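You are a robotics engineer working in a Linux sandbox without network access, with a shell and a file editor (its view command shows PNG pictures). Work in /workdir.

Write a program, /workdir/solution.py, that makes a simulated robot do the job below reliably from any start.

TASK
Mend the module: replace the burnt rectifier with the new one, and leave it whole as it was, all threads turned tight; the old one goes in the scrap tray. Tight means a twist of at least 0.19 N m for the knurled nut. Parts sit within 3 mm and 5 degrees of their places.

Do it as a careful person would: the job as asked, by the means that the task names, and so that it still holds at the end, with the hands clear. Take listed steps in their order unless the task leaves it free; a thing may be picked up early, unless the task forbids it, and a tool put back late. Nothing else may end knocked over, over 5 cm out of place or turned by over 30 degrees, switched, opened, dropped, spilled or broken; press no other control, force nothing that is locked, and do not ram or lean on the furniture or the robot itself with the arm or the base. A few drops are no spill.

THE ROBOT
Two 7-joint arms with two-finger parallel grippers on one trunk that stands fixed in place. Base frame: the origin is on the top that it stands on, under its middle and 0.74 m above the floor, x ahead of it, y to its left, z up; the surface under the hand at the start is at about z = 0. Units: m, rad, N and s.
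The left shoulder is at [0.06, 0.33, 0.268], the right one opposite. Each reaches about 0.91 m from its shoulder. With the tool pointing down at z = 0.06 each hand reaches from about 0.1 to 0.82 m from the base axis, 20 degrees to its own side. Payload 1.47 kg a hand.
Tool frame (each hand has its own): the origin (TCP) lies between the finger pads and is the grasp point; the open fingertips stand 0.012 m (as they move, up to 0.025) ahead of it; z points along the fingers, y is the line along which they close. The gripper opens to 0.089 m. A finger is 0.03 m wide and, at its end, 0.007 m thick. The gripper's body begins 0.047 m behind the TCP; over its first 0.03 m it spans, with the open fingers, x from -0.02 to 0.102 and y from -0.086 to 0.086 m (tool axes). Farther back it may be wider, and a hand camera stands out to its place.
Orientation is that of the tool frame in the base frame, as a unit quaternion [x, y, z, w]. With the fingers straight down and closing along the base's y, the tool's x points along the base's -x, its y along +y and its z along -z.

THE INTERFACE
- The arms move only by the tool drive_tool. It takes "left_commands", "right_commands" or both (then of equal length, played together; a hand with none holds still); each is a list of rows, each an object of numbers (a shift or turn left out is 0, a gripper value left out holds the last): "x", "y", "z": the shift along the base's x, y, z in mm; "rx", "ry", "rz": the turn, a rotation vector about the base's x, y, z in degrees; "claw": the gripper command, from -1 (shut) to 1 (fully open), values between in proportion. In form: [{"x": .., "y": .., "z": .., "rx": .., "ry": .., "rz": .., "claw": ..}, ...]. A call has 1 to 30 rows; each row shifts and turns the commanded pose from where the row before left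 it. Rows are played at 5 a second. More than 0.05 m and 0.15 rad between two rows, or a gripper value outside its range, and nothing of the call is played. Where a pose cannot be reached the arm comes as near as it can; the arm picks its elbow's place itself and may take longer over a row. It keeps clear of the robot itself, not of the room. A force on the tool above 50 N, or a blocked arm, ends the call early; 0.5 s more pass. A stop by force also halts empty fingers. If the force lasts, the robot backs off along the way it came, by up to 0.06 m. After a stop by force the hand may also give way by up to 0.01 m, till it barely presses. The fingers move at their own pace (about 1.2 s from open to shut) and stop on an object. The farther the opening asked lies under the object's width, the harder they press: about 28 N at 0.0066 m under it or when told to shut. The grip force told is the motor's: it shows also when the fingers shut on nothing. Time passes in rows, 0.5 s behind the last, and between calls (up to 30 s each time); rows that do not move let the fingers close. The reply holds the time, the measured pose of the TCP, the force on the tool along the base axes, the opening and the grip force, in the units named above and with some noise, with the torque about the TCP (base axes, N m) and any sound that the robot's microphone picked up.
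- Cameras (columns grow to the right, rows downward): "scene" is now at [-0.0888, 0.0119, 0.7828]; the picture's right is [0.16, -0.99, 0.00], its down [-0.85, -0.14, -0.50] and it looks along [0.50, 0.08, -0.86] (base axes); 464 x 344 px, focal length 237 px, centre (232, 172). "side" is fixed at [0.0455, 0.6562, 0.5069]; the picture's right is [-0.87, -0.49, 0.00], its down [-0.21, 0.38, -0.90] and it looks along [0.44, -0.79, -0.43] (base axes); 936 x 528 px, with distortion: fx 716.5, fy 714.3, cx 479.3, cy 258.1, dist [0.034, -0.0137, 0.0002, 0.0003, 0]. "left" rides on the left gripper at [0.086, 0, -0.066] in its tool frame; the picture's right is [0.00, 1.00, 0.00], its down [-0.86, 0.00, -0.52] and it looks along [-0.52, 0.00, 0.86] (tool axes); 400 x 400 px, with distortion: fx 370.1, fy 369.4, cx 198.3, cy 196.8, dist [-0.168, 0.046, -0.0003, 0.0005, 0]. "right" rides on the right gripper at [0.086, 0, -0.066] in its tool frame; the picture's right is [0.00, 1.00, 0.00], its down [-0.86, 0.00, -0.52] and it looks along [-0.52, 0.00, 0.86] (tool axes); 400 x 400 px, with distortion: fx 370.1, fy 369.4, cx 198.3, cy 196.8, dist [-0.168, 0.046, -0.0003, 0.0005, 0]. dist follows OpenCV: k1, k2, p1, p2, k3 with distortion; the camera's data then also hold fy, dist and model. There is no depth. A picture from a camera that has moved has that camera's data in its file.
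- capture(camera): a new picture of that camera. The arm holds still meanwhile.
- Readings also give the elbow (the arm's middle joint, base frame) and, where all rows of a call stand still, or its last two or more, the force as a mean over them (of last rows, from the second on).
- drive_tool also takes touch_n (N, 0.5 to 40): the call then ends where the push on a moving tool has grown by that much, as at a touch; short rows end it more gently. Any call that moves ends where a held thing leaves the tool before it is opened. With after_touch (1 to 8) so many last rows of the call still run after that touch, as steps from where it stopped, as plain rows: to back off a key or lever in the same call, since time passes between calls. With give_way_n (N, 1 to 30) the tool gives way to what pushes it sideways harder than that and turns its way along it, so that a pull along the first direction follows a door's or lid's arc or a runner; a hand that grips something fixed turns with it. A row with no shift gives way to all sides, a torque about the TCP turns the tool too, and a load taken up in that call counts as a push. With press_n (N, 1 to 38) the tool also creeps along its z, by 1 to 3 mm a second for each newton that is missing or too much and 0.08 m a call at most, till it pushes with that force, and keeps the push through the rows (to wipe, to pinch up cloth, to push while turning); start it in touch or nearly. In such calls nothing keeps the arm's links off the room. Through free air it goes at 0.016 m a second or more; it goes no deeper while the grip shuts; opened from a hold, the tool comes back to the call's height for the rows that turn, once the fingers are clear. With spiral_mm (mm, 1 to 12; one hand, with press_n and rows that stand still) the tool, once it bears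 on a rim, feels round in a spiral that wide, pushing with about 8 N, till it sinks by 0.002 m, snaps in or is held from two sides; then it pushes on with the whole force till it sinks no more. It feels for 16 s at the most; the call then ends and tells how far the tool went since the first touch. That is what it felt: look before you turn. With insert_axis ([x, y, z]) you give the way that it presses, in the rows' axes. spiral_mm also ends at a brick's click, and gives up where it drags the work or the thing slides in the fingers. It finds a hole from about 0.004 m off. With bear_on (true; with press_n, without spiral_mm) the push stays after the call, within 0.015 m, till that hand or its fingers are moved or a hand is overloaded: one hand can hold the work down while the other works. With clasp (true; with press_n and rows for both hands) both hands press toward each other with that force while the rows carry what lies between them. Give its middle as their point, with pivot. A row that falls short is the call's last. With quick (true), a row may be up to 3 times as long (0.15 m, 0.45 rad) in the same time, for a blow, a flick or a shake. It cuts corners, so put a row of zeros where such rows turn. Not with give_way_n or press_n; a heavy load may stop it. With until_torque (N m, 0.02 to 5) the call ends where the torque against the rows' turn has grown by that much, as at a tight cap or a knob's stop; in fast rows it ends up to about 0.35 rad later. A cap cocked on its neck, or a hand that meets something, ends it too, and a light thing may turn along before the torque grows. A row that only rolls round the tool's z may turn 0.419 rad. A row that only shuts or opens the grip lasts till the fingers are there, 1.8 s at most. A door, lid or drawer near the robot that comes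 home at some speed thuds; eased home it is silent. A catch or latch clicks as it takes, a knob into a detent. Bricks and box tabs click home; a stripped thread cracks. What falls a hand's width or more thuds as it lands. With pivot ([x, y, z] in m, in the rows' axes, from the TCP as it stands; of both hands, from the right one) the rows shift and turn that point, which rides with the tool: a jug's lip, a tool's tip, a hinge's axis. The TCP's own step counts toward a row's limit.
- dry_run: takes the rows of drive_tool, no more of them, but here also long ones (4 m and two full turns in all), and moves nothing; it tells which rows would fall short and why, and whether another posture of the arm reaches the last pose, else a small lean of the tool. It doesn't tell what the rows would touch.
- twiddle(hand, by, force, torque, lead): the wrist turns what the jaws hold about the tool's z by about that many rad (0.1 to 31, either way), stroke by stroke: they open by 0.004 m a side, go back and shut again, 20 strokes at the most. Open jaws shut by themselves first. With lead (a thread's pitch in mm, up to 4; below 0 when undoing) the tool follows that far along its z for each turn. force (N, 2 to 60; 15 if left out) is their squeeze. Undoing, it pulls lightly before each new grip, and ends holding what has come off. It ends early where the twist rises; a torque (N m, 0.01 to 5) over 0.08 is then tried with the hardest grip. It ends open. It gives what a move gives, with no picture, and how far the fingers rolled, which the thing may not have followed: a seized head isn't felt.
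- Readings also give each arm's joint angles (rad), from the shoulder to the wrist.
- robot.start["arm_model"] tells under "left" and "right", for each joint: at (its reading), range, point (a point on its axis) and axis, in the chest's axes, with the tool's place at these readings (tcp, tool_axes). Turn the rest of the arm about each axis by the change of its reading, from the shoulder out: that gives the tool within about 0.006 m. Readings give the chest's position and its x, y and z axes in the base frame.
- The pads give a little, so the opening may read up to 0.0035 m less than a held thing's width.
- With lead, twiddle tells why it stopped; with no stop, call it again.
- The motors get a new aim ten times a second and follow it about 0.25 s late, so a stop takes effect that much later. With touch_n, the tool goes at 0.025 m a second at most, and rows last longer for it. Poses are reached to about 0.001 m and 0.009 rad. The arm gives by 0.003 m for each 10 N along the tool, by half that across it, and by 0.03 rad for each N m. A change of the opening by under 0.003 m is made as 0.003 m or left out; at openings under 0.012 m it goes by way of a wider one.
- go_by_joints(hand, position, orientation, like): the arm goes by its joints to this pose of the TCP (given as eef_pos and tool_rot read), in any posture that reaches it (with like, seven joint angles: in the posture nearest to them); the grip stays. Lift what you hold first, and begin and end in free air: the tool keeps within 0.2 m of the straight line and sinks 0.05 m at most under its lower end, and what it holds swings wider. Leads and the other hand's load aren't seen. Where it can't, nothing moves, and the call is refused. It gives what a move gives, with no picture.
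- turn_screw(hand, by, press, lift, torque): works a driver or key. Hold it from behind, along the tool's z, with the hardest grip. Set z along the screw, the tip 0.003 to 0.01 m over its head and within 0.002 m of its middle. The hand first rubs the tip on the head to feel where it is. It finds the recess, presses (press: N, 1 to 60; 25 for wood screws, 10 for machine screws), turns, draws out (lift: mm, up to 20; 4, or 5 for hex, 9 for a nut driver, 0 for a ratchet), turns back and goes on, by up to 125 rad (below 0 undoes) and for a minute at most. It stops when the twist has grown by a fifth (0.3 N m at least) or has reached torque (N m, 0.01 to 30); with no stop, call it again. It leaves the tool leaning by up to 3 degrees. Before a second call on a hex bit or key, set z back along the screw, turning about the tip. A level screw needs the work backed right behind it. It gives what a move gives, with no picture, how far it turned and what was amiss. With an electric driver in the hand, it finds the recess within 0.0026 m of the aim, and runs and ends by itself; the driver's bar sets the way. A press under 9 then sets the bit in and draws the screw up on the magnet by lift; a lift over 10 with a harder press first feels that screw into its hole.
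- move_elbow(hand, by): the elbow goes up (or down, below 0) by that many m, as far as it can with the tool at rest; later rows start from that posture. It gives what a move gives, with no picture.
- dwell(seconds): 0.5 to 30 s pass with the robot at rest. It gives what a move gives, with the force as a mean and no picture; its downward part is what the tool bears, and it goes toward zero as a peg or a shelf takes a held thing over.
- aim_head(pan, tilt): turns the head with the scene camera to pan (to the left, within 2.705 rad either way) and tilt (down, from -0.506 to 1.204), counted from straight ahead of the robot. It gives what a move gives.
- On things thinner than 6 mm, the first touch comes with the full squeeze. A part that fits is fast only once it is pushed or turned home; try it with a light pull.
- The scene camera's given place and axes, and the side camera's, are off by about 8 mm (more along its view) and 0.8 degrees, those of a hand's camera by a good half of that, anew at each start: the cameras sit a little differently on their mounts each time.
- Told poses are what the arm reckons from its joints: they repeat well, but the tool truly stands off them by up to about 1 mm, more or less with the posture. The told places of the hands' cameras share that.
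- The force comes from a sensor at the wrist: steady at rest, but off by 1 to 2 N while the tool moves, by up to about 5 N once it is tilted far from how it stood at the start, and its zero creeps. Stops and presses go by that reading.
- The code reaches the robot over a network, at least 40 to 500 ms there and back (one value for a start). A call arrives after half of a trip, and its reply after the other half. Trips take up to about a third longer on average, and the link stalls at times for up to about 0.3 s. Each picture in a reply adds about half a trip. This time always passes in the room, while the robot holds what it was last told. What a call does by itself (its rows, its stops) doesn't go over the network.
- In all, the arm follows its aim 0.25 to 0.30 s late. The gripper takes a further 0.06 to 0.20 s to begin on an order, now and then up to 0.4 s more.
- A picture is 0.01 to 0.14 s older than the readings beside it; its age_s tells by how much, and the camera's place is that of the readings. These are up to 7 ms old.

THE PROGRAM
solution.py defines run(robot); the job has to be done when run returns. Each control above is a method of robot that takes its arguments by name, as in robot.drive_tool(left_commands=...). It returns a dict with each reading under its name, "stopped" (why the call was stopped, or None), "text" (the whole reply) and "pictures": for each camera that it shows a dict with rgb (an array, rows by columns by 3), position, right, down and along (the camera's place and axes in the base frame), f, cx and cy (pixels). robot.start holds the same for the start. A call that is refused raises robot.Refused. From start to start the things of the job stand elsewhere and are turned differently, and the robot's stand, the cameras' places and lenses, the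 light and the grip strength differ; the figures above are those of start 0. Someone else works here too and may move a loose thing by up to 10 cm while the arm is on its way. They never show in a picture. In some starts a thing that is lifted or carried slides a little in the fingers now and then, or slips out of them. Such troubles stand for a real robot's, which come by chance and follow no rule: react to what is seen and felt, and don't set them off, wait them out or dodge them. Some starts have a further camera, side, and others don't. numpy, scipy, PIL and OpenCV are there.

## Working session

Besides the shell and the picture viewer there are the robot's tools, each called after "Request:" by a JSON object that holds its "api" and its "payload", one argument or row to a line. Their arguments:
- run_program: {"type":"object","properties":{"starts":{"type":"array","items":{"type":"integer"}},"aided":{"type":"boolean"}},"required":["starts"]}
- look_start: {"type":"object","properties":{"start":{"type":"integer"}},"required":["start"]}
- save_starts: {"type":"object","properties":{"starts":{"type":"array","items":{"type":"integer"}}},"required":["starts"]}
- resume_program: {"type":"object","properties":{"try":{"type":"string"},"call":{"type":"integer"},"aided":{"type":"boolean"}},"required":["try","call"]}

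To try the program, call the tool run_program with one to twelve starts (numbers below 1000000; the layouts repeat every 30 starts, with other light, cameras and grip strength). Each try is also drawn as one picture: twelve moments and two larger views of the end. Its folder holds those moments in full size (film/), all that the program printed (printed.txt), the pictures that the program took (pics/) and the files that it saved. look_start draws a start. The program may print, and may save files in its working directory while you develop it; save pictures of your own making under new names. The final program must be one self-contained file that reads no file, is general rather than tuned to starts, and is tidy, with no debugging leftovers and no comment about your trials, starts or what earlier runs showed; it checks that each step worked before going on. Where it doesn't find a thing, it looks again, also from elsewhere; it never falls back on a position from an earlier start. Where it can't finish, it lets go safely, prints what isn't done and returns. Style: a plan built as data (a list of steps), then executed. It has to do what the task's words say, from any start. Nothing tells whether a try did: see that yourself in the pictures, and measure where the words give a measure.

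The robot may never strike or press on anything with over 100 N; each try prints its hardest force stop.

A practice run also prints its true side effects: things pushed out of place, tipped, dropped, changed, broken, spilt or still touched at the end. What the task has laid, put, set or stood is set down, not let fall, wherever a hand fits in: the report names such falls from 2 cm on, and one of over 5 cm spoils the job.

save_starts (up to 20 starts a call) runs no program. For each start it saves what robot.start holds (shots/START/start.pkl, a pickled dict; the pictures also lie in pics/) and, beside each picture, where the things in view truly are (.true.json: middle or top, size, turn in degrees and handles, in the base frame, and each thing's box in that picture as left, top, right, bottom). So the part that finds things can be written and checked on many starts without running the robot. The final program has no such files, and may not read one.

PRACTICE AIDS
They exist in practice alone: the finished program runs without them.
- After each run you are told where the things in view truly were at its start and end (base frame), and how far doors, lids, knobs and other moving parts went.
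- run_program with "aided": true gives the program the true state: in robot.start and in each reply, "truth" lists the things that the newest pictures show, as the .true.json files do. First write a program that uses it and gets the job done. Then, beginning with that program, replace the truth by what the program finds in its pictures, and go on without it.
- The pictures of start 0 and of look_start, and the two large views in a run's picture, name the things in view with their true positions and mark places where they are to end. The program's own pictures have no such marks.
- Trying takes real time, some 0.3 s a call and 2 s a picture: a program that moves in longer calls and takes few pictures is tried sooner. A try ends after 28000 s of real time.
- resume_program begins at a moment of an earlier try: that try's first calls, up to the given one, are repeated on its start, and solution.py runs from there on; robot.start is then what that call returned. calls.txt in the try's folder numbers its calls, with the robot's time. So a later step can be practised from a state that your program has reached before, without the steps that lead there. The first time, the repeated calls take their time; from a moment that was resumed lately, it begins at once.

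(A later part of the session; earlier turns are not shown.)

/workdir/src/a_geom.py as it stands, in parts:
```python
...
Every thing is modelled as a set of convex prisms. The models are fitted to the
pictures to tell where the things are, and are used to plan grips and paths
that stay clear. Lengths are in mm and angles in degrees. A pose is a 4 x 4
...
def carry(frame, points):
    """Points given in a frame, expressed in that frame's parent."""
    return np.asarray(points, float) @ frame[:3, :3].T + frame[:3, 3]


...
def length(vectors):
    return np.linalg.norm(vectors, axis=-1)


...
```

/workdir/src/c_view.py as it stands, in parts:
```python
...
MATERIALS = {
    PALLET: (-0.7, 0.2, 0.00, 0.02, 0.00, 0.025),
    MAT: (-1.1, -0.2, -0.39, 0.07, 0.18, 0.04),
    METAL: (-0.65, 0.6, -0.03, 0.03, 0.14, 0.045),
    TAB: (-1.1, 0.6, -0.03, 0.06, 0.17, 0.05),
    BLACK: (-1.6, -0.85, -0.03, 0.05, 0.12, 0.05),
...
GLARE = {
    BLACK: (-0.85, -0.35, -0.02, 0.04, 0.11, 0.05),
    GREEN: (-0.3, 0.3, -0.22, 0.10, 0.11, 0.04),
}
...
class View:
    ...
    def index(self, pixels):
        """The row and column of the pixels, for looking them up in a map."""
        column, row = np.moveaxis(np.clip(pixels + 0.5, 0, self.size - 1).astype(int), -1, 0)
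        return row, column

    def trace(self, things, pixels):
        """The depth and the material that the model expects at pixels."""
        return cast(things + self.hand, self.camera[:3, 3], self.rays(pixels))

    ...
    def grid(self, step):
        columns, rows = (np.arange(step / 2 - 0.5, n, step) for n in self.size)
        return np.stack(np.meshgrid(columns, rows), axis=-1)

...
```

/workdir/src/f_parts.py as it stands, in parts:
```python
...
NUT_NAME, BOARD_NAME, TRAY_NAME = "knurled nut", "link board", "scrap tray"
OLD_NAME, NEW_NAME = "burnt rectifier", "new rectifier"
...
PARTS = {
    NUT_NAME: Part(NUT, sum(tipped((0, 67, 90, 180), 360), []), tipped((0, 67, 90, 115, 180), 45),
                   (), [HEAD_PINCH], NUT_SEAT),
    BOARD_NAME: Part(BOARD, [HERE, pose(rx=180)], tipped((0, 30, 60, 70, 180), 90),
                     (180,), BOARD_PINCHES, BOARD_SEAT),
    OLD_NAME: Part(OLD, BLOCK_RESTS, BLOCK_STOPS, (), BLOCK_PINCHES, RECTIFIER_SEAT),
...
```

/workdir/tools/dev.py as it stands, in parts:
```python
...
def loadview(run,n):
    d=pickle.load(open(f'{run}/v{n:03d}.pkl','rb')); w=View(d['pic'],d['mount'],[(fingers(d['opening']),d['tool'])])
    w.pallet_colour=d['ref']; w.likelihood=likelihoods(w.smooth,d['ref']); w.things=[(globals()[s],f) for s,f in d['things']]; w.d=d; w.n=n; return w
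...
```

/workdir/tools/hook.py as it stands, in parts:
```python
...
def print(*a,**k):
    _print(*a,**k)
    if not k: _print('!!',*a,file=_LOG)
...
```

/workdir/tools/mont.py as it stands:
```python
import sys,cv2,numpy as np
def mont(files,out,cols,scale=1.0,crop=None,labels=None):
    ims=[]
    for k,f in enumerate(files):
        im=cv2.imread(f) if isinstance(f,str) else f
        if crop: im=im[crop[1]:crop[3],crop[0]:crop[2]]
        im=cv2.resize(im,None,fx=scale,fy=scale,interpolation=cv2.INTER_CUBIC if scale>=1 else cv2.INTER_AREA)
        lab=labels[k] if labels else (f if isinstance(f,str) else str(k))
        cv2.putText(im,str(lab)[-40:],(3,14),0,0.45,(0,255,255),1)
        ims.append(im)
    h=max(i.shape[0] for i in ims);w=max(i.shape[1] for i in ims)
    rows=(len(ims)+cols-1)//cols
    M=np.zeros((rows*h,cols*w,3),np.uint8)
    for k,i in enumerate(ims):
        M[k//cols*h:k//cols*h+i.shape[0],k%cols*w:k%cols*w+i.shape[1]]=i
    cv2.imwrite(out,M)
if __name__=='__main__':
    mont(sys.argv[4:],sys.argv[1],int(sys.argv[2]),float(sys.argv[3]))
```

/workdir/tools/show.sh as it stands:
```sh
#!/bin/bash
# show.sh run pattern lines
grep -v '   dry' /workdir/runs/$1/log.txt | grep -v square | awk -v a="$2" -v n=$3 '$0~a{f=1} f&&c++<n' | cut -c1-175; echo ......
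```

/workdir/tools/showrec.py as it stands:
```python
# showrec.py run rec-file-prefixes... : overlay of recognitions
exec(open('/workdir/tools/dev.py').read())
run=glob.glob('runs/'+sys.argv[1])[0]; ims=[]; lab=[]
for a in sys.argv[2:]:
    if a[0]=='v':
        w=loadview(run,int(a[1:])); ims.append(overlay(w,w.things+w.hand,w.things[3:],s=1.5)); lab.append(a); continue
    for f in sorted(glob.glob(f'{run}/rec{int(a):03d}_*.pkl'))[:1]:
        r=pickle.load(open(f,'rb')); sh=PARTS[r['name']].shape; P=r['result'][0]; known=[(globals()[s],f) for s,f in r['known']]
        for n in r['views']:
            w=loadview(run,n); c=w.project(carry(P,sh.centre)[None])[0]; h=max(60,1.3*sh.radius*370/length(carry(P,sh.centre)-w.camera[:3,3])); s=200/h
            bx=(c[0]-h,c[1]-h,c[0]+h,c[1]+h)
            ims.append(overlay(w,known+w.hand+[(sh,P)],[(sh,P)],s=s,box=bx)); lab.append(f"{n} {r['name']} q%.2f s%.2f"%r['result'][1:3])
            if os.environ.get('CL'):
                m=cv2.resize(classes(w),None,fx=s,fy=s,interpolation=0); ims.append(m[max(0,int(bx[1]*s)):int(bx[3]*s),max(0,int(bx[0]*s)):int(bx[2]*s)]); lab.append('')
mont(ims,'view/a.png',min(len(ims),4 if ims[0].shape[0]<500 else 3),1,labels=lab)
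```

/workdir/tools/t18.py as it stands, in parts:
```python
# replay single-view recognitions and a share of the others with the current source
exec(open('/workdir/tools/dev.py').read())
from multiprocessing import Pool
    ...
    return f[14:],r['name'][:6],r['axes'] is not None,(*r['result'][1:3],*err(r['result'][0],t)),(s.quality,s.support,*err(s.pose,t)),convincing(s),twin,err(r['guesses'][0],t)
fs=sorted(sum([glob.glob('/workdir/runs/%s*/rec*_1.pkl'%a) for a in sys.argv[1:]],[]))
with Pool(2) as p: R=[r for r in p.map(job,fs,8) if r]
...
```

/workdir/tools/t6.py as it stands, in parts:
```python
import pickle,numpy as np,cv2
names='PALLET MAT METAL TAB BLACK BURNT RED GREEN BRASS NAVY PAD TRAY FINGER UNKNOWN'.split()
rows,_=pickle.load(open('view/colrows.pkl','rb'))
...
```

Request:
{"api": "run_program", "payload": {
  "starts": [13,23,24,27],
  "aided": true
}}

```text
start 13: the program ran to its end; ended at 697 s after 228 calls; force stops 0; side effects: none; picture: runs/026_start13/film.png
truly, at the start (base frame, m): new rectifier middle [0.313, -0.016, 0.026], turned 9.0 degrees; link board middle [0.413, 0.03, 0.071], turned -90.0 degrees; knurled nut middle [0.413, 0.03, 0.08], turned -90.0 degrees; burnt rectifier middle [0.413, 0.03, 0.063], turned -90.0 degrees; scrap tray top [0.453, 0.195, 0.019], turned -90.0 degrees; scrap tray middle [0.453, 0.195, 0.029], turned -90.0 degrees; heat sink middle [0.413, 0.03, 0.047], turned -90.0 degrees; rework pallet middle [0.493, 0.03, 0.016], turned -90.0 degrees; leaflet middle [0.664, 0.03, 0.148], turned -90.0 degrees
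truly, at the end (base frame, m): new rectifier middle [0.413, 0.03, 0.063], turned -90.0 degrees; link board middle [0.413, 0.03, 0.071], turned -91.0 degrees; knurled nut middle [0.413, 0.03, 0.08], turned -78.0 degrees; burnt rectifier middle [0.453, 0.197, 0.03], turned -80.0 degrees; scrap tray top [0.453, 0.195, 0.019], turned -90.0 degrees; heat sink middle [0.413, 0.03, 0.047], turned -90.0 degrees; rework pallet middle [0.493, 0.03, 0.016], turned -90.0 degrees; scrap tray middle [0.453, 0.195, 0.029], turned -90.0 degrees
The module is mended.

start 23: the program ran to its end; ended at 691 s after 248 calls; force stops 0; side effects: none; picture: runs/026_start23/film.png
truly, at the start (base frame, m): new rectifier middle [0.324, -0.136, 0.026], turned 41.0 degrees; link board middle [0.263, 0.03, 0.071], turned -90.0 degrees; knurled nut middle [0.263, 0.03, 0.08], turned -90.0 degrees; burnt rectifier middle [0.263, 0.03, 0.063], turned -90.0 degrees; scrap tray top [0.303, 0.195, 0.019], turned -90.0 degrees; leaflet middle [0.514, 0.03, 0.148], turned -90.0 degrees; scrap tray middle [0.303, 0.195, 0.029], turned -90.0 degrees; rework pallet middle [0.343, 0.03, 0.016], turned -90.0 degrees; heat sink middle [0.263, 0.03, 0.047], turned -90.0 degrees
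truly, at the end (base frame, m): new rectifier middle [0.263, 0.03, 0.063], turned -91.0 degrees; link board middle [0.262, 0.029, 0.071], turned -91.0 degrees; knurled nut middle [0.263, 0.03, 0.08], turned -108.0 degrees; burnt rectifier middle [0.303, 0.196, 0.03], turned -80.0 degrees; scrap tray top [0.303, 0.195, 0.019], turned -90.0 degrees; heat sink middle [0.263, 0.03, 0.047], turned -91.0 degrees; leaflet middle [0.514, 0.03, 0.148], turned -90.0 degrees; rework pallet middle [0.343, 0.03, 0.016], turned -90.0 degrees; scrap tray middle [0.303, 0.195, 0.029], turned -90.0 degrees; blue plug middle [0.232, 0.735, 0.007], turned -90.0 degrees
Trying to fit the link board: the fingers did not close on the link board as they should.
The module is mended.

start 24: the program ran to its end; ended at 695 s after 233 calls; force stops 0; side effects: none; picture: runs/026_start24/film.png
truly, at the start (base frame, m): new rectifier middle [0.309, -0.232, 0.026], turned 16.0 degrees; link board middle [0.363, -0.07, 0.071], turned -90.0 degrees; knurled nut middle [0.363, -0.07, 0.08], turned -90.0 degrees; burnt rectifier middle [0.363, -0.07, 0.063], turned -90.0 degrees; scrap tray top [0.403, 0.095, 0.019], turned -90.0 degrees; scrap tray middle [0.403, 0.095, 0.029], turned -90.0 degrees; heat sink middle [0.363, -0.07, 0.047], turned -90.0 degrees; leaflet middle [0.614, -0.07, 0.148], turned -90.0 degrees; rework pallet middle [0.443, -0.07, 0.016], turned -90.0 degrees
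truly, at the end (base frame, m): new rectifier middle [0.363, -0.07, 0.063], turned -91.0 degrees; link board middle [0.363, -0.07, 0.071], turned -91.0 degrees; knurled nut middle [0.363, -0.07, 0.08], turned -102.0 degrees; burnt rectifier middle [0.403, 0.096, 0.03], turned -80.0 degrees; scrap tray top [0.403, 0.095, 0.019], turned -90.0 degrees; heat sink middle [0.363, -0.07, 0.047], turned -90.0 degrees; rework pallet middle [0.443, -0.07, 0.016], turned -90.0 degrees; leaflet middle [0.614, -0.07, 0.148], turned -90.0 degrees; blue plug middle [0.332, 0.635, 0.007], turned -90.0 degrees; scrap tray middle [0.403, 0.095, 0.029], turned -90.0 degrees; yellow plug middle [0.332, 0.705, 0.007], turned -90.0 degrees
The module is mended.

start 27: the program ran to its end; ended at 701 s after 232 calls; force stops 0; side effects: none; picture: runs/026_start27/film.png
truly, at the start (base frame, m): new rectifier middle [0.334, -0.102, 0.026], turned 158.0 degrees; link board middle [0.263, -0.02, 0.071], turned -90.0 degrees; knurled nut middle [0.263, -0.02, 0.08], turned -90.0 degrees; scrap tray top [0.303, 0.145, 0.019], turned -90.0 degrees; leaflet middle [0.514, -0.02, 0.148], turned -90.0 degrees; scrap tray middle [0.303, 0.145, 0.029], turned -90.0 degrees; rework pallet middle [0.343, -0.02, 0.016], turned -90.0 degrees; heat sink middle [0.263, -0.02, 0.047], turned -90.0 degrees
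truly, at the end (base frame, m): new rectifier middle [0.263, -0.02, 0.063], turned -89.0 degrees; link board middle [0.263, -0.02, 0.071], turned -89.0 degrees; knurled nut middle [0.263, -0.02, 0.08], turned -132.0 degrees; burnt rectifier middle [0.303, 0.147, 0.03], turned -80.0 degrees; scrap tray top [0.303, 0.145, 0.019], turned -90.0 degrees; heat sink middle [0.263, -0.02, 0.047], turned -89.0 degrees; leaflet middle [0.514, -0.02, 0.148], turned -90.0 degrees; rework pallet middle [0.343, -0.02, 0.016], turned -90.0 degrees; blue plug middle [0.232, 0.685, 0.007], turned -90.0 degrees; scrap tray middle [0.303, 0.145, 0.029], turned -90.0 degrees; test meter middle [0.462, 0.72, 0.07], turned -90.0 degrees
Trying to set the nut aside: the knurled nut did not sit in the fingers as it should.
The module is mended.
```

```bash
cd /workdir && tools/show.sh 026_start23 '== fit the link' 22; tools/show.sh 026_start27 '== undo' 26; for r in runs/026_*; do echo $r; grep '^==' $r/log.txt | sed -n 3,5p | tr '\n' ' '; echo; grep "twiddle.*torque" $r/log.txt | cut -c1-175; done; python3 - <<'E'
import pickle,glob,re
for run in sorted(glob.glob('runs/026_*')):
    L=open(run+'/log.txt').read()
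    T=L[L.index('== tighten'):]
    views=[int(x) for x in re.findall(r'rec knurled nut \[(\d+)\]',T)]
    ys=[pickle.load(open(run+'/v%03d.pkl'%n,'rb'))['truth']['knurled nut']['yaw'] for n in views]
    print(run[5:],ys,'net',(ys[0]-ys[-2])%360,(ys[0]-ys[-1])%360)
E
```

```text
== fit the link board call 138 cpu 23
 choose link board fitted grip (0.0 0.0 23.0 y-90.0 t0.0) open 80 target (262.2 29.4 64.0 y-89.7 t0.0)
   rec link board [26] (135.5 143.3 15.0 y-59.7 t0.2) q2.55 s0.89 l9895 err [-0.5 -0.7 -0. ] yaw 0 tilt 0 
  #147 drive_tool {'touch_n': 5} t391 [135.2 143.3  37.7] F [0.1, 0.2, 0.2] w79.6  
!! Trying to fit the link board: the fingers did not close on the link board as they should.
   rec link board [28, 29] (188.2 128.8 15.5 y-56.9 t0.1) q2.58 s0.79 l9459 err [-0.8 -0.2  0.5] yaw 0 tilt 0 
 choose link board fitted grip (-0.0 -6.0 23.0 y-90.0 t0.0) open 73 target (262.2 29.4 64.0 y-89.7 t0.0)
   rec link board [30] (188.0 128.7 15.1 y-56.9 t0.0) q2.58 s0.84 l10068 err [-1.  -0.3  0.1] yaw 0 tilt 0 
  #170 drive_tool {'touch_n': 5} t422 [183.2 125.6  38. ] F [0.2, 0.3, 0.1] w72.7  
   rec link board [31] (262.0 28.6 91.3 y-89.5 t0.3) q2.38 s0.73 linf err [-1.  -0.3  0.3] yaw 0 tilt 0 inhand d0.3
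  #179 drive_tool {'touch_n': 4} t437 [255.4  30.4  97.5] F [0.2, 0.1, 0.6] w66.1  stopped in row 8 (right hand): the force on the tool changed by as muc
  #180 drive_tool {'press_n': 8, 'spiral_mm': 2} t441 [254.8  28.7  87.4] F [0.0, 0.5, 1.1] w66.1  stopped in row 5 (right hand): it sank and bears again, or is held fro
   rec link board [32] (261.7 27.9 64.7 y-88.8 t2.4) q2.27 s0.72 l10109 err [-0.2 -0.9  0.7] yaw 1 tilt 0 
== set the nut on the stud call 184 cpu 28
 choose knurled nut fitted grip (0.0 0.0 43.3 y-90.0 t0.0) open 40 target (262.2 29.4 71.9 y0.2 t0.0)
   rec knurled nut [33] (205.9 -94.0 14.9 y6.4 t0.4) q1.70 s0.62 linf err [-0.1 -1.1 -0.6] yaw 72 tilt 0 
  #191 drive_tool {'touch_n': 5} t456 [206.  -93.9  58. ] F [0.0, 0.2, 0.2] w40.0  
   rec knurled nut [34] (262.2 29.6 91.1 y0.7 t0.5) q2.09 s0.82 linf err [-0.8 -0.5 -0.4] yaw 68 tilt 1 inhand d-0.1
  #200 drive_tool {'touch_n': 4} t470 [262.1  29.4 114. ] F [0.6, -0.2, 0.5] w23.9  stopped in row 9 (right hand): the force on the tool changed by as muc
   rec knurled nut [35] (262.1 29.2 70.9 y4.1 t1.0) q1.92 s0.70 linf err [-0.9 -1.  -0.6] yaw 71 tilt 0 
== tighten the nut call 203 cpu 29
   rec knurled nut [36] (262.1 29.4 71.5 y0.5 t0.1) q2.12 s0.75 linf err [-0.9 -0.6  0. ] yaw 67 tilt 0 
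......
== undo the nut call 40 cpu 15
   rec knurled nut [11] (262.4 -20.1 66.2 y-89.4 t0.0) q1.81 s0.63 linf err [-0.6 -0.1 -0.3] yaw 1 tilt 0 
  #46 drive_tool {'touch_n': 5} t67 [262.3 -20.  109.6] F [0.0, 0.0, 0.3] w38.0  
  #47 twiddle {'by': -31, 'force': 30, 'lead': -0.8} t134 [262.9 -20.4 111.4] F [0.3, -0.3, -0.1] w38.4 -15.184 
   rec knurled nut [12] (261.7 -20.4 67.7 y-95.1 t1.1) q1.94 s0.65 linf err [-1.3 -0.7 -0.8] yaw -145 tilt 0 
  #53 drive_tool {'touch_n': 5} t146 [262.2 -20.2 111. ] F [0.2, -0.2, 0.4] w38.4  
  #54 twiddle {'by': -31, 'force': 30, 'lead': -0.8} t214 [262.9 -19.  113.8] F [0.4, 0.2, -0.1] w38.8 -15.184 
   rec knurled nut [13] (261.7 -20.9 69.3 y-89.3 t0.5) q2.00 s0.67 linf err [-1.4 -0.8 -1.2] yaw 73 tilt 0 
  #61 drive_tool {'touch_n': 5} t227 [261.6 -21.  113.2] F [0.1, 0.2, -0.1] w38.8  
  #62 twiddle {'by': -31, 'force': 30, 'lead': -0.8} t264 [262.6 -20.  118.9] F [-0.4, -0.4, -0.4] w25.6 -8.901 it has come off its thread and is still held
== set the nut aside call 62 cpu 17
 choose knurled nut aside grip (0.0 0.0 43.3 y-33.6 t0.0) open 26 target (246.4 -143.9 15.1 y-20.0 t0.0)
   rec knurled nut [14] (245.0 -144.7 49.0 y-20.1 t4.4) q1.11 s0.16 linf err [ 0.6 -0.5 -0.6] yaw 69 tilt 1 inhand d0.1
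  #68 drive_tool {'touch_n': 4} t275 [ 246.  -144.5   57.8] F [0.0, 0.0, 0.7] w25.6  stopped in row 12 (right hand): the force on the tool changed by as mu
!! Trying to set the nut aside: the knurled nut did not sit in the fingers as it should.
   rec knurled nut [16, 17] (245.6 -145.3 14.7 y-39.4 t0.8) q1.36 s0.52 linf err [-0.6 -0.3 -0.8] yaw 50 tilt 0 
   rec knurled nut [16, 17] (245.6 -145.0 14.7 y-38.3 t0.9) q1.37 s0.49 linf err [-0.6 -0.1 -0.8] yaw 51 tilt 0 
   rec knurled nut [16, 17, 18] (245.1 -145.2 14.9 y-120.3 t0.5) q1.22 s0.51 linf err [-0.8 -0.2 -0.6] yaw -31 tilt 0 
   rec knurled nut [16, 17, 18] (245.2 -145.2 14.9 y-120.5 t0.2) q1.22 s0.50 linf err [-0.8 -0.1 -0.6] yaw -31 tilt 0 
== set the link board aside call 84 cpu 36
 choose link board aside grip (0.0 0.0 25.7 y-90.0 t0.0) open 80 target (156.9 145.0 15.1 y-60.0 t0.0)
   rec link board [19] (262.2 -20.3 64.6 y-89.9 t0.1) q2.27 s0.74 l7624 err [ 0.2 -0.3  0.6] yaw 0 tilt 0 
  #91 drive_tool {'touch_n': 5} t325 [261.8 -21.   90.5] F [-0.2, -0.2, -0.3] w79.6  
   rec link board [20] (156.3 144.7 48.7 y-60.0 t0.2) q2.19 s0.73 linf err [-0.7 -0.3 -0.3] yaw -0 tilt 0 inhand d-0.4
  #97 drive_tool {'touch_n': 4} t336 [156.1 145.1  45.6] F [0.1, -0.3, -0.1] w66.0  
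  #98 drive_tool {'touch_n': 3} t338 [156.4 145.8  41.5] F [0.2, 0.1, 0.4] w66.0  stopped in row 8 (right hand): the force on the tool changed by as muc
......
runs/026_start13
== find the scrap tray call 18 cpu 8 == find the new rectifier call 37 cpu 11 == undo the nut call 48 cpu 15 
  #184 twiddle {'by': 31, 'force': 20, 'lead': 0.8, 'torque': 0.3} t533 [414.1  29.5 111.4] F [-0.3, 0.3, -0.1] w38.7 19.024 
  #194 twiddle {'by': 31, 'force': 20, 'lead': 0.8, 'torque': 0.3} t620 [412.7  29.7 108. ] F [0.0, -0.2, -0.5] w38.7 19.024 
  #203 twiddle {'by': 31, 'force': 20, 'lead': 0.8, 'torque': 0.3} t657 [414.   30.  107.6] F [0.0, 0.2, -0.5] w39.5 0.925 the twist at the wrist rose to the torque asked for
  #212 twiddle {'by': 1.5, 'force': 20, 'lead': 0.8, 'torque': 0.4} t681 [413.1  29.5 109.8] F [-0.3, -0.1, -0.6] w36.5 0.017 the twist at the wrist rose to the torque asked f
runs/026_start23
== find the scrap tray call 18 cpu 8 == find the new rectifier call 33 cpu 11 == undo the nut call 42 cpu 15 
  #208 twiddle {'by': 31, 'force': 20, 'lead': 0.8, 'torque': 0.3} t544 [263.4  29.9 112.8] F [0.1, 0.1, 0.0] w38.3 18.326 
  #216 twiddle {'by': 31, 'force': 20, 'lead': 0.8, 'torque': 0.3} t622 [263.3  29.2 109. ] F [0.5, 0.3, 0.2] w38.9 18.326 
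  #225 twiddle {'by': 31, 'force': 20, 'lead': 0.8, 'torque': 0.3} t652 [262.8  30.  109.9] F [0.4, 0.2, 0.2] w36.4 1.449 the twist at the wrist rose to the torque asked for
  #232 twiddle {'by': 1.5, 'force': 20, 'lead': 0.8, 'torque': 0.4} t676 [261.8  29.2 109.2] F [0.3, 0.2, 0.3] w38.3 0.175 the twist at the wrist rose to the torque asked for
runs/026_start24
== find the scrap tray call 21 cpu 8 == find the new rectifier call 39 cpu 14 == undo the nut call 50 cpu 17 
  #183 twiddle {'by': 31, 'force': 20, 'lead': 0.8, 'torque': 0.3} t522 [362.3 -70.5 112.8] F [0.3, 0.0, 0.0] w38.9 18.326 
  #193 twiddle {'by': 31, 'force': 20, 'lead': 0.8, 'torque': 0.3} t601 [363.1 -70.1 107.7] F [0.5, 0.0, -0.1] w37.2 18.326 
  #201 twiddle {'by': 31, 'force': 20, 'lead': 0.8, 'torque': 0.3} t632 [363.1 -69.8 106.6] F [0.2, 0.2, 0.0] w38.4 2.094 the twist at the wrist rose to the torque asked for
  #208 twiddle {'by': 1.5, 'force': 20, 'lead': 0.8, 'torque': 0.4} t650 [362.1 -68.9 108.8] F [0.2, 0.0, 0.1] w39.6 1.501 
  #217 twiddle {'by': 1.0, 'force': 20, 'lead': 0.8, 'torque': 0.3} t679 [362.  -70.3 108.5] F [0.2, 0.1, 0.2] w39.1 0.803 the twist at the wrist rose to the torque asked for
runs/026_start27
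== find the scrap tray call 22 cpu 8 == find the new rectifier call 31 cpu 11 == undo the nut call 40 cpu 15 
  #190 twiddle {'by': 31, 'force': 20, 'lead': 0.8, 'torque': 0.3} t551 [262.7 -19.8 111. ] F [0.0, 0.0, -0.3] w38.4 18.326 
  #199 twiddle {'by': 31, 'force': 20, 'lead': 0.8, 'torque': 0.3} t630 [262.9 -19.4 106.7] F [0.2, 0.3, -0.4] w37.2 18.5 
  #209 twiddle {'by': 31, 'force': 20, 'lead': 0.8, 'torque': 0.3} t662 [263.3 -19.9 107.4] F [0.0, 0.1, -0.2] w38.8 1.222 the twist at the wrist rose to the torque asked for
  #216 twiddle {'by': 1.5, 'force': 20, 'lead': 0.8, 'torque': 0.4} t686 [263.  -19.6 109.9] F [0.5, 0.1, -0.3] w39.2 0.367 the twist at the wrist rose to the torque asked for
026_start13 [-38.0, -46.0, -49.0, -66.0, -78.0] net 28.0 40.0
026_start23 [-67.0, -35.0, -6.0, -107.0, -108.0] net 40.0 41.0
026_start24 [-57.0, -28.0, 3.0, -100.0, -101.0, -102.0] net 44.0 45.0
026_start27 [-87.0, -58.0, -36.0, -121.0, -132.0] net 34.0 45.0
```

```bash
cd /workdir && grep inhand runs/026_start27/log.txt | cut -c1-130; CL=1 python3 tools/showrec.py 026_start27 14 20 2>&1 | tail -3
```

```text
   rec knurled nut [14] (245.0 -144.7 49.0 y-20.1 t4.4) q1.11 s0.16 linf err [ 0.6 -0.5 -0.6] yaw 69 tilt 1 inhand d0.1
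   rec link board [20] (156.3 144.7 48.7 y-60.0 t0.2) q2.19 s0.73 linf err [-0.7 -0.3 -0.3] yaw -0 tilt 0 inhand d-0.4
   rec burnt rectifier [23] (302.2 143.9 50.8 y-79.8 t6.5) q1.89 s0.23 linf err [-0.6 -1.3 -1.8] yaw 0 tilt 0 inhand d-3.3
   rec new rectifier [27] (262.1 -19.3 90.0 y-90.2 t0.3) q0.67 s0.46 linf err [ 0.1 -0.3  0.5] yaw -0 tilt 0 inhand d-0.6
   rec link board [30] (261.3 -19.9 90.9 y-89.7 t0.3) q1.89 s0.69 linf err [-0.7  0.1 -0.1] yaw 0 tilt 0 inhand d0.2
   rec knurled nut [33] (262.6 -20.0 89.1 y-120.0 t0.3) q0.60 s0.39 linf err [-0.5 -1.  -0.4] yaw -31 tilt 0 inhand d-1.0
```

View /workdir/view/a.png

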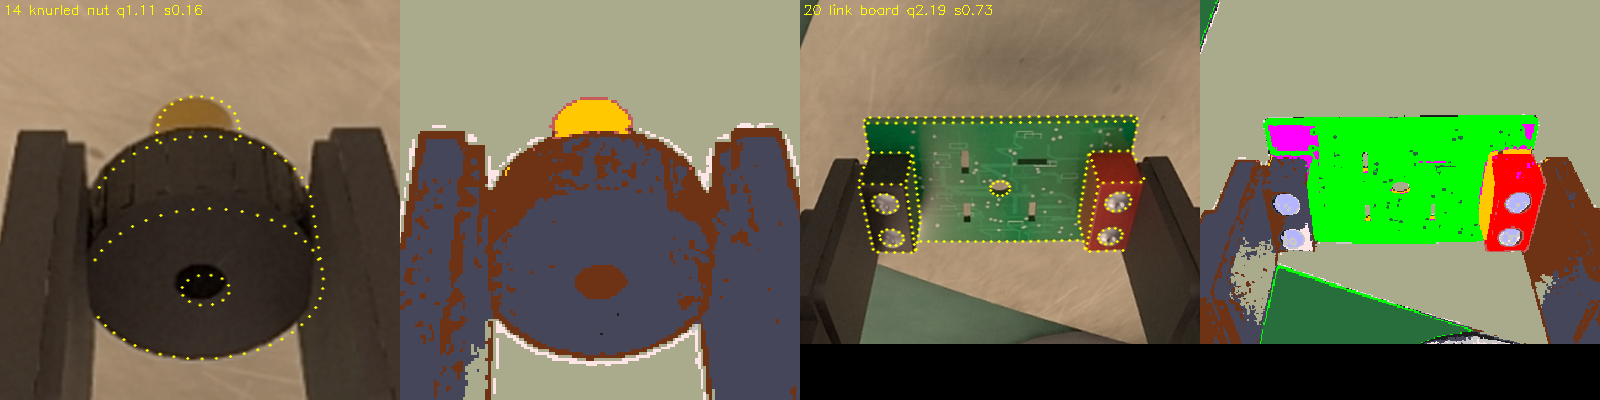

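```bash
cd /workdir && cat > tools/t19.py <<'E'
exec(open('/workdir/tools/dev.py').read())
from collections import defaultdict
cv2.setNumThreads(1)
def logc(rgb,ref):
    r,g,b=np.moveaxis(np.log((rgb/ref+0.08)/1.08),-1,0); return np.stack([(r+g+b)/3,r-g,b-(r+g)/2],-1)
done=set()
for run in sorted(glob.glob('runs/0[12]*'),reverse=True):
    st=run.split('_')[1]
    fs=sorted(glob.glob(run+'/rec*_1.pkl'))
    if st in done or len(fs)<8: continue
    done.add(st); D=defaultdict(list)
    for f in fs[:40]:
        try: r=pickle.load(open(f,'rb')); t=r['truth']; P=r['result'][0]
        except Exception: continue
        if t is None or r['name'] not in (NUT_NAME,OLD_NAME) or len(r['views'])>1: continue
        if length(carry(P,[0,0,t['size'][2]*500])-1000*np.array(t['centre']))>3: continue
        try: v=loadview(run,r['views'][0])
        except Exception: continue
        px=v.grid(2).reshape(-1,2); _,c=v.trace([(PARTS[r['name']].shape,P)],px)
        m=cv2.erode(np.uint8(c==(BLACK if r['name']==NUT_NAME else BURNT)).reshape(200,200),np.ones((5,5))).ravel()>0
        if m.sum()<20: continue
        D[r['name'][:4]+('H' if r['axes'] is not None else '')].append(np.median(logc(v.smooth[v.index(px[m])],v.pallet_colour),0)); ref=v.pallet_colour
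    print('%-8s'%st,np.round(ref).astype(int),' '.join('%s %s'%(k,np.round(np.median(D[k],0),2)) for k in ('knur','knurH','burn','burnH') if D[k]))
E
python3 tools/t19.py
```

```text
start27  [130 103  77] knur [-1.17  0.02  0.09] knurH [-1.46  0.05  0.02] burn [-0.94  0.23 -0.18] burnH [-1.19  0.2  -0.18]
start24  [119 111  89] knur [-1.14 -0.    0.1 ] knurH [-1.42 -0.    0.08] burn [-0.96  0.19 -0.13] burnH [-1.17  0.16 -0.11]
start23  [143 140 121] knur [-1.15 -0.02  0.12] knurH [-1.34 -0.02  0.11] burn [-1.01  0.18 -0.1 ] burnH [-1.13  0.15 -0.08]
start13  [124 121 110] knur [-1.2  -0.02  0.14] knurH [-1.41 -0.02  0.11] burn [-1.02  0.2  -0.11]
start29  [108 109  95] knur [-1.11 -0.03  0.14] knurH [-1.4  -0.03  0.12] burn [-0.89  0.19 -0.11] burnH [-1.18  0.16 -0.08]
start22  [141 142 124] knur [-1.14 -0.03  0.13] knurH [-1.28 -0.02  0.11] burn [-0.95  0.18 -0.1 ] burnH [-1.17  0.15 -0.08]
start21  [115 112  94] knur [-1.16 -0.02  0.13] knurH [-1.23 -0.02  0.11] burn [-0.92  0.19 -0.11] burnH [-1.18  0.15 -0.1 ]
start19  [115 111  96] knur [-1.15 -0.02  0.13] knurH [-1.37 -0.01  0.1 ] burn [-0.89  0.19 -0.11] burnH [-1.19  0.15 -0.09]
start14  [97 96 86] knur [-1.11 -0.02  0.14] knurH [-1.3  -0.02  0.12] burn [-0.88  0.18 -0.09]
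start5   [144 137 113] knur [-1.15 -0.01  0.12] knurH [-1.42 -0.    0.08] burn [-0.98  0.19 -0.12] burnH [-1.16  0.16 -0.11]
start28  [112 113 103] knur [-0.94 -0.02  0.13] knurH [-1.38 -0.02  0.1 ] burn [-0.9   0.18 -0.09] burnH [-1.13  0.14 -0.06]
start18  [120 120 102] knur [-1.11 -0.03  0.14] knurH [-1.09 -0.03  0.15] burn [-0.88  0.19 -0.12] burnH [-1.25  0.15 -0.09]
start12  [142 141 123] knur [-1.14 -0.02  0.12] knurH [-1.24 -0.02  0.08] burn [-0.9   0.18 -0.1 ] burnH [-1.12  0.14 -0.07]
start9   [122 122 105] knur [-1.   -0.03  0.15] knurH [-1.31 -0.03  0.12] burn [-0.99  0.18 -0.11] burnH [-1.1   0.14 -0.08]
start2   [152 141 120] knur [-1.15 -0.01  0.12] knurH [-1.31 -0.02  0.12] burn [-0.93  0.18 -0.1 ] burnH [-1.11  0.15 -0.08]
start17  [155 155 136] knur [-1.15 -0.03  0.13] knurH [-1.34 -0.02  0.1 ] burn [-1.14  0.14 -0.07]
start8   [144 144 126] knur [-1.14 -0.03  0.13] knurH [-1.31 -0.02  0.1 ] burn [-0.96  0.19 -0.1 ] burnH [-1.11  0.14 -0.08]
start6   [134 129 110] knur [-1.1  -0.01  0.12] knurH [-0.98  0.01  0.09] burn [-0.88  0.19 -0.11] burnH [-1.04  0.16 -0.11]
start4   [125 121 107] knur [-1.1  -0.02  0.14] knurH [-1.36 -0.01  0.11] burn [-0.89  0.19 -0.1 ]
start15  [125 125 110] knur [-1.11 -0.02  0.13] knurH [-1.39 -0.02  0.11] burn [-0.92  0.19 -0.1 ] burnH [-1.17  0.15 -0.08]
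start7   [125 131 115] knur [-1.19 -0.04  0.13] knurH [-1.45 -0.04  0.11] burn [-0.98  0.17 -0.08]
start3   [150 145 125] knur [-1.16 -0.02  0.12] knurH [-1.41 -0.01  0.08] burn [-0.99  0.19 -0.11] burnH [-1.2   0.16 -0.1 ]
start1   [140 141 124] knur [-1.18 -0.03  0.14] knurH [-1.44 -0.03  0.11] burn [-0.96  0.18 -0.09] burnH [-1.08  0.14 -0.07]
start0   [106 104  91] knur [-1.19 -0.02  0.14] knurH [-1.5  -0.02  0.1 ] burn [-1.01  0.19 -0.11] burnH [-1.21  0.16 -0.09]
```

Request:
{"api": "save_starts", "payload": {
  "starts": [500,501,502,503,504,505,506,507,508,509,510,511,512,513,514,515,516,517,518,519]
}}

```text
shots/500: start.pkl, pics/000_scene.true.json, pics/000_right.true.json, pics/000_left.true.json, pics/000_side.true.json
shots/501: start.pkl, pics/000_scene.true.json, pics/000_right.true.json, pics/000_left.true.json, pics/000_side.true.json
shots/502: start.pkl, pics/000_scene.true.json, pics/000_right.true.json, pics/000_left.true.json, pics/000_side.true.json
shots/503: start.pkl, pics/000_scene.true.json, pics/000_right.true.json, pics/000_left.true.json, pics/000_side.true.json
shots/504: start.pkl, pics/000_scene.true.json, pics/000_right.true.json, pics/000_left.true.json, pics/000_side.true.json
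shots/505: start.pkl, pics/000_scene.true.json, pics/000_right.true.json, pics/000_left.true.json, pics/000_side.true.json
shots/506: start.pkl, pics/000_scene.true.json, pics/000_right.true.json, pics/000_left.true.json, pics/000_side.true.json
shots/507: start.pkl, pics/000_scene.true.json, pics/000_right.true.json, pics/000_left.true.json, pics/000_side.true.json
shots/508: start.pkl, pics/000_scene.true.json, pics/000_right.true.json, pics/000_left.true.json, pics/000_side.true.json
shots/509: start.pkl, pics/000_scene.true.json, pics/000_right.true.json, pics/000_left.true.json, pics/000_side.true.json
shots/510: start.pkl, pics/000_scene.true.json, pics/000_right.true.json, pics/000_left.true.json, pics/000_side.true.json
shots/511: start.pkl, pics/000_scene.true.json, pics/000_right.true.json, pics/000_left.true.json, pics/000_side.true.json
shots/512: start.pkl, pics/000_scene.true.json, pics/000_right.true.json, pics/000_left.true.json, pics/000_side.true.json
shots/513: start.pkl, pics/000_scene.true.json, pics/000_right.true.json, pics/000_left.true.json, pics/000_side.true.json
shots/514: start.pkl, pics/000_scene.true.json, pics/000_right.true.json, pics/000_left.true.json, pics/000_side.true.json
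shots/515: start.pkl, pics/000_scene.true.json, pics/000_right.true.json, pics/000_left.true.json, pics/000_side.true.json
shots/516: start.pkl, pics/000_scene.true.json, pics/000_right.true.json, pics/000_left.true.json, pics/000_side.true.json
shots/517: start.pkl, pics/000_scene.true.json, pics/000_right.true.json, pics/000_left.true.json, pics/000_side.true.json
shots/518: start.pkl, pics/000_scene.true.json, pics/000_right.true.json, pics/000_left.true.json, pics/000_side.true.json
shots/519: start.pkl, pics/000_scene.true.json, pics/000_right.true.json, pics/000_left.true.json, pics/000_side.true.json
```

Request:
{"api": "save_starts", "payload": {
  "starts": [520,521,522,523,524,525,526,527,528,529,530,531,532,533,534,535,536,537,538,539]
}}

```text
shots/520: start.pkl, pics/000_scene.true.json, pics/000_right.true.json, pics/000_left.true.json, pics/000_side.true.json
shots/521: start.pkl, pics/000_scene.true.json, pics/000_right.true.json, pics/000_left.true.json, pics/000_side.true.json
shots/522: start.pkl, pics/000_scene.true.json, pics/000_right.true.json, pics/000_left.true.json, pics/000_side.true.json
shots/523: start.pkl, pics/000_scene.true.json, pics/000_right.true.json, pics/000_left.true.json, pics/000_side.true.json
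shots/524: start.pkl, pics/000_scene.true.json, pics/000_right.true.json, pics/000_left.true.json, pics/000_side.true.json
shots/525: start.pkl, pics/000_scene.true.json, pics/000_right.true.json, pics/000_left.true.json, pics/000_side.true.json
shots/526: start.pkl, pics/000_scene.true.json, pics/000_right.true.json, pics/000_left.true.json, pics/000_side.true.json
shots/527: start.pkl, pics/000_scene.true.json, pics/000_right.true.json, pics/000_left.true.json, pics/000_side.true.json
shots/528: start.pkl, pics/000_scene.true.json, pics/000_right.true.json, pics/000_left.true.json, pics/000_side.true.json
shots/529: start.pkl, pics/000_scene.true.json, pics/000_right.true.json, pics/000_left.true.json, pics/000_side.true.json
shots/530: start.pkl, pics/000_scene.true.json, pics/000_right.true.json, pics/000_left.true.json, pics/000_side.true.json
shots/531: start.pkl, pics/000_scene.true.json, pics/000_right.true.json, pics/000_left.true.json, pics/000_side.true.json
shots/532: start.pkl, pics/000_scene.true.json, pics/000_right.true.json, pics/000_left.true.json, pics/000_side.true.json
shots/533: start.pkl, pics/000_scene.true.json, pics/000_right.true.json, pics/000_left.true.json, pics/000_side.true.json
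shots/534: start.pkl, pics/000_scene.true.json, pics/000_right.true.json, pics/000_left.true.json, pics/000_side.true.json
shots/535: start.pkl, pics/000_scene.true.json, pics/000_right.true.json, pics/000_left.true.json, pics/000_side.true.json
shots/536: start.pkl, pics/000_scene.true.json, pics/000_right.true.json, pics/000_left.true.json, pics/000_side.true.json
shots/537: start.pkl, pics/000_scene.true.json, pics/000_right.true.json, pics/000_left.true.json, pics/000_side.true.json
shots/538: start.pkl, pics/000_scene.true.json, pics/000_right.true.json, pics/000_left.true.json, pics/000_side.true.json
shots/539: start.pkl, pics/000_scene.true.json, pics/000_right.true.json, pics/000_left.true.json, pics/000_side.true.json
```

```bash
cd /workdir && python3 - <<'E'
exec(open('/workdir/tools/dev.py').read())
REF=np.array([125.,123,107])
def conv(l,red,blue):
    # old logs -> new logs
    g=l-red/2-blue/3; r=g+red; b=(r+g)/2+blue
    rgb=np.maximum(REF*(1.08*np.exp([r,g,b])-0.08),-6)
    r,g,b=np.log((rgb+14)/(REF+14)); return np.array([(r+g+b)/3,r-g,b-(r+g)/2])
names='PALLET MAT METAL TAB BLACK BURNT RED GREEN BRASS NAVY PAD TRAY FINGER'.split()
for k,(lo,hi,r,rs,b,bs) in list(MATERIALS.items())+list(GLARE.items()):
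    m=(lo+hi)/2; c=conv(m,r,b)
    print('    %s: (%.2f, %.2f, %.2f, %.3f, %.2f, %.3f),'%(names[k],conv(lo,r,b)[0],conv(hi,r,b)[0],c[1],(conv(m,r+rs,b)-conv(m,r-rs,b))[1]/2,c[2],(conv(m,r,b+bs)-conv(m,r,b-bs))[2]/2))
ims=[];lab=[]
for s in range(500,540):
    d=pickle.load(open(f'shots/{s}/start.pkl','rb')); im=np.ascontiguousarray(np.asarray(d['pictures']['right']['rgb'],np.uint8)[...,::-1])
    im=cv2.resize(im,(200,200),interpolation=cv2.INTER_AREA); cv2.putText(im,str(s),(2,14),0,0.5,(0,255,255)); ims.append(im)
cv2.imwrite('view/a.png',np.vstack([np.hstack(ims[i:i+8]) for i in range(0,40,8)]))
E
```

```text
    PALLET: (-0.67, 0.19, -0.00, 0.019, 0.00, 0.024),
    MAT: (-1.03, -0.19, -0.37, 0.066, 0.18, 0.037),
    METAL: (-0.62, 0.58, -0.03, 0.029, 0.13, 0.043),
    TAB: (-1.03, 0.58, -0.03, 0.058, 0.17, 0.048),
    BLACK: (-1.47, -0.81, -0.03, 0.045, 0.14, 0.044),
    BURNT: (-1.80, -0.76, 0.13, 0.071, -0.04, 0.051),
    RED: (-1.20, -0.28, 0.85, 0.235, -0.40, 0.144),
    GREEN: (-1.30, 0.00, -0.75, 0.328, 0.10, 0.092),
    BRASS: (-1.54, -0.28, -0.00, 0.329, -0.61, 0.173),
    NAVY: (-1.47, -0.48, -0.13, 0.045, 0.42, 0.091),
    PAD: (-0.57, 0.39, -0.00, 0.029, 0.10, 0.038),
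    TRAY: (-1.38, -0.19, 0.61, 0.234, -0.18, 0.090),
    FINGER: (-1.56, -0.67, -0.02, 0.045, 0.09, 0.044),
    BLACK: (-0.81, -0.34, -0.02, 0.038, 0.11, 0.047),
    GREEN: (-0.29, 0.29, -0.21, 0.097, 0.11, 0.038),
```

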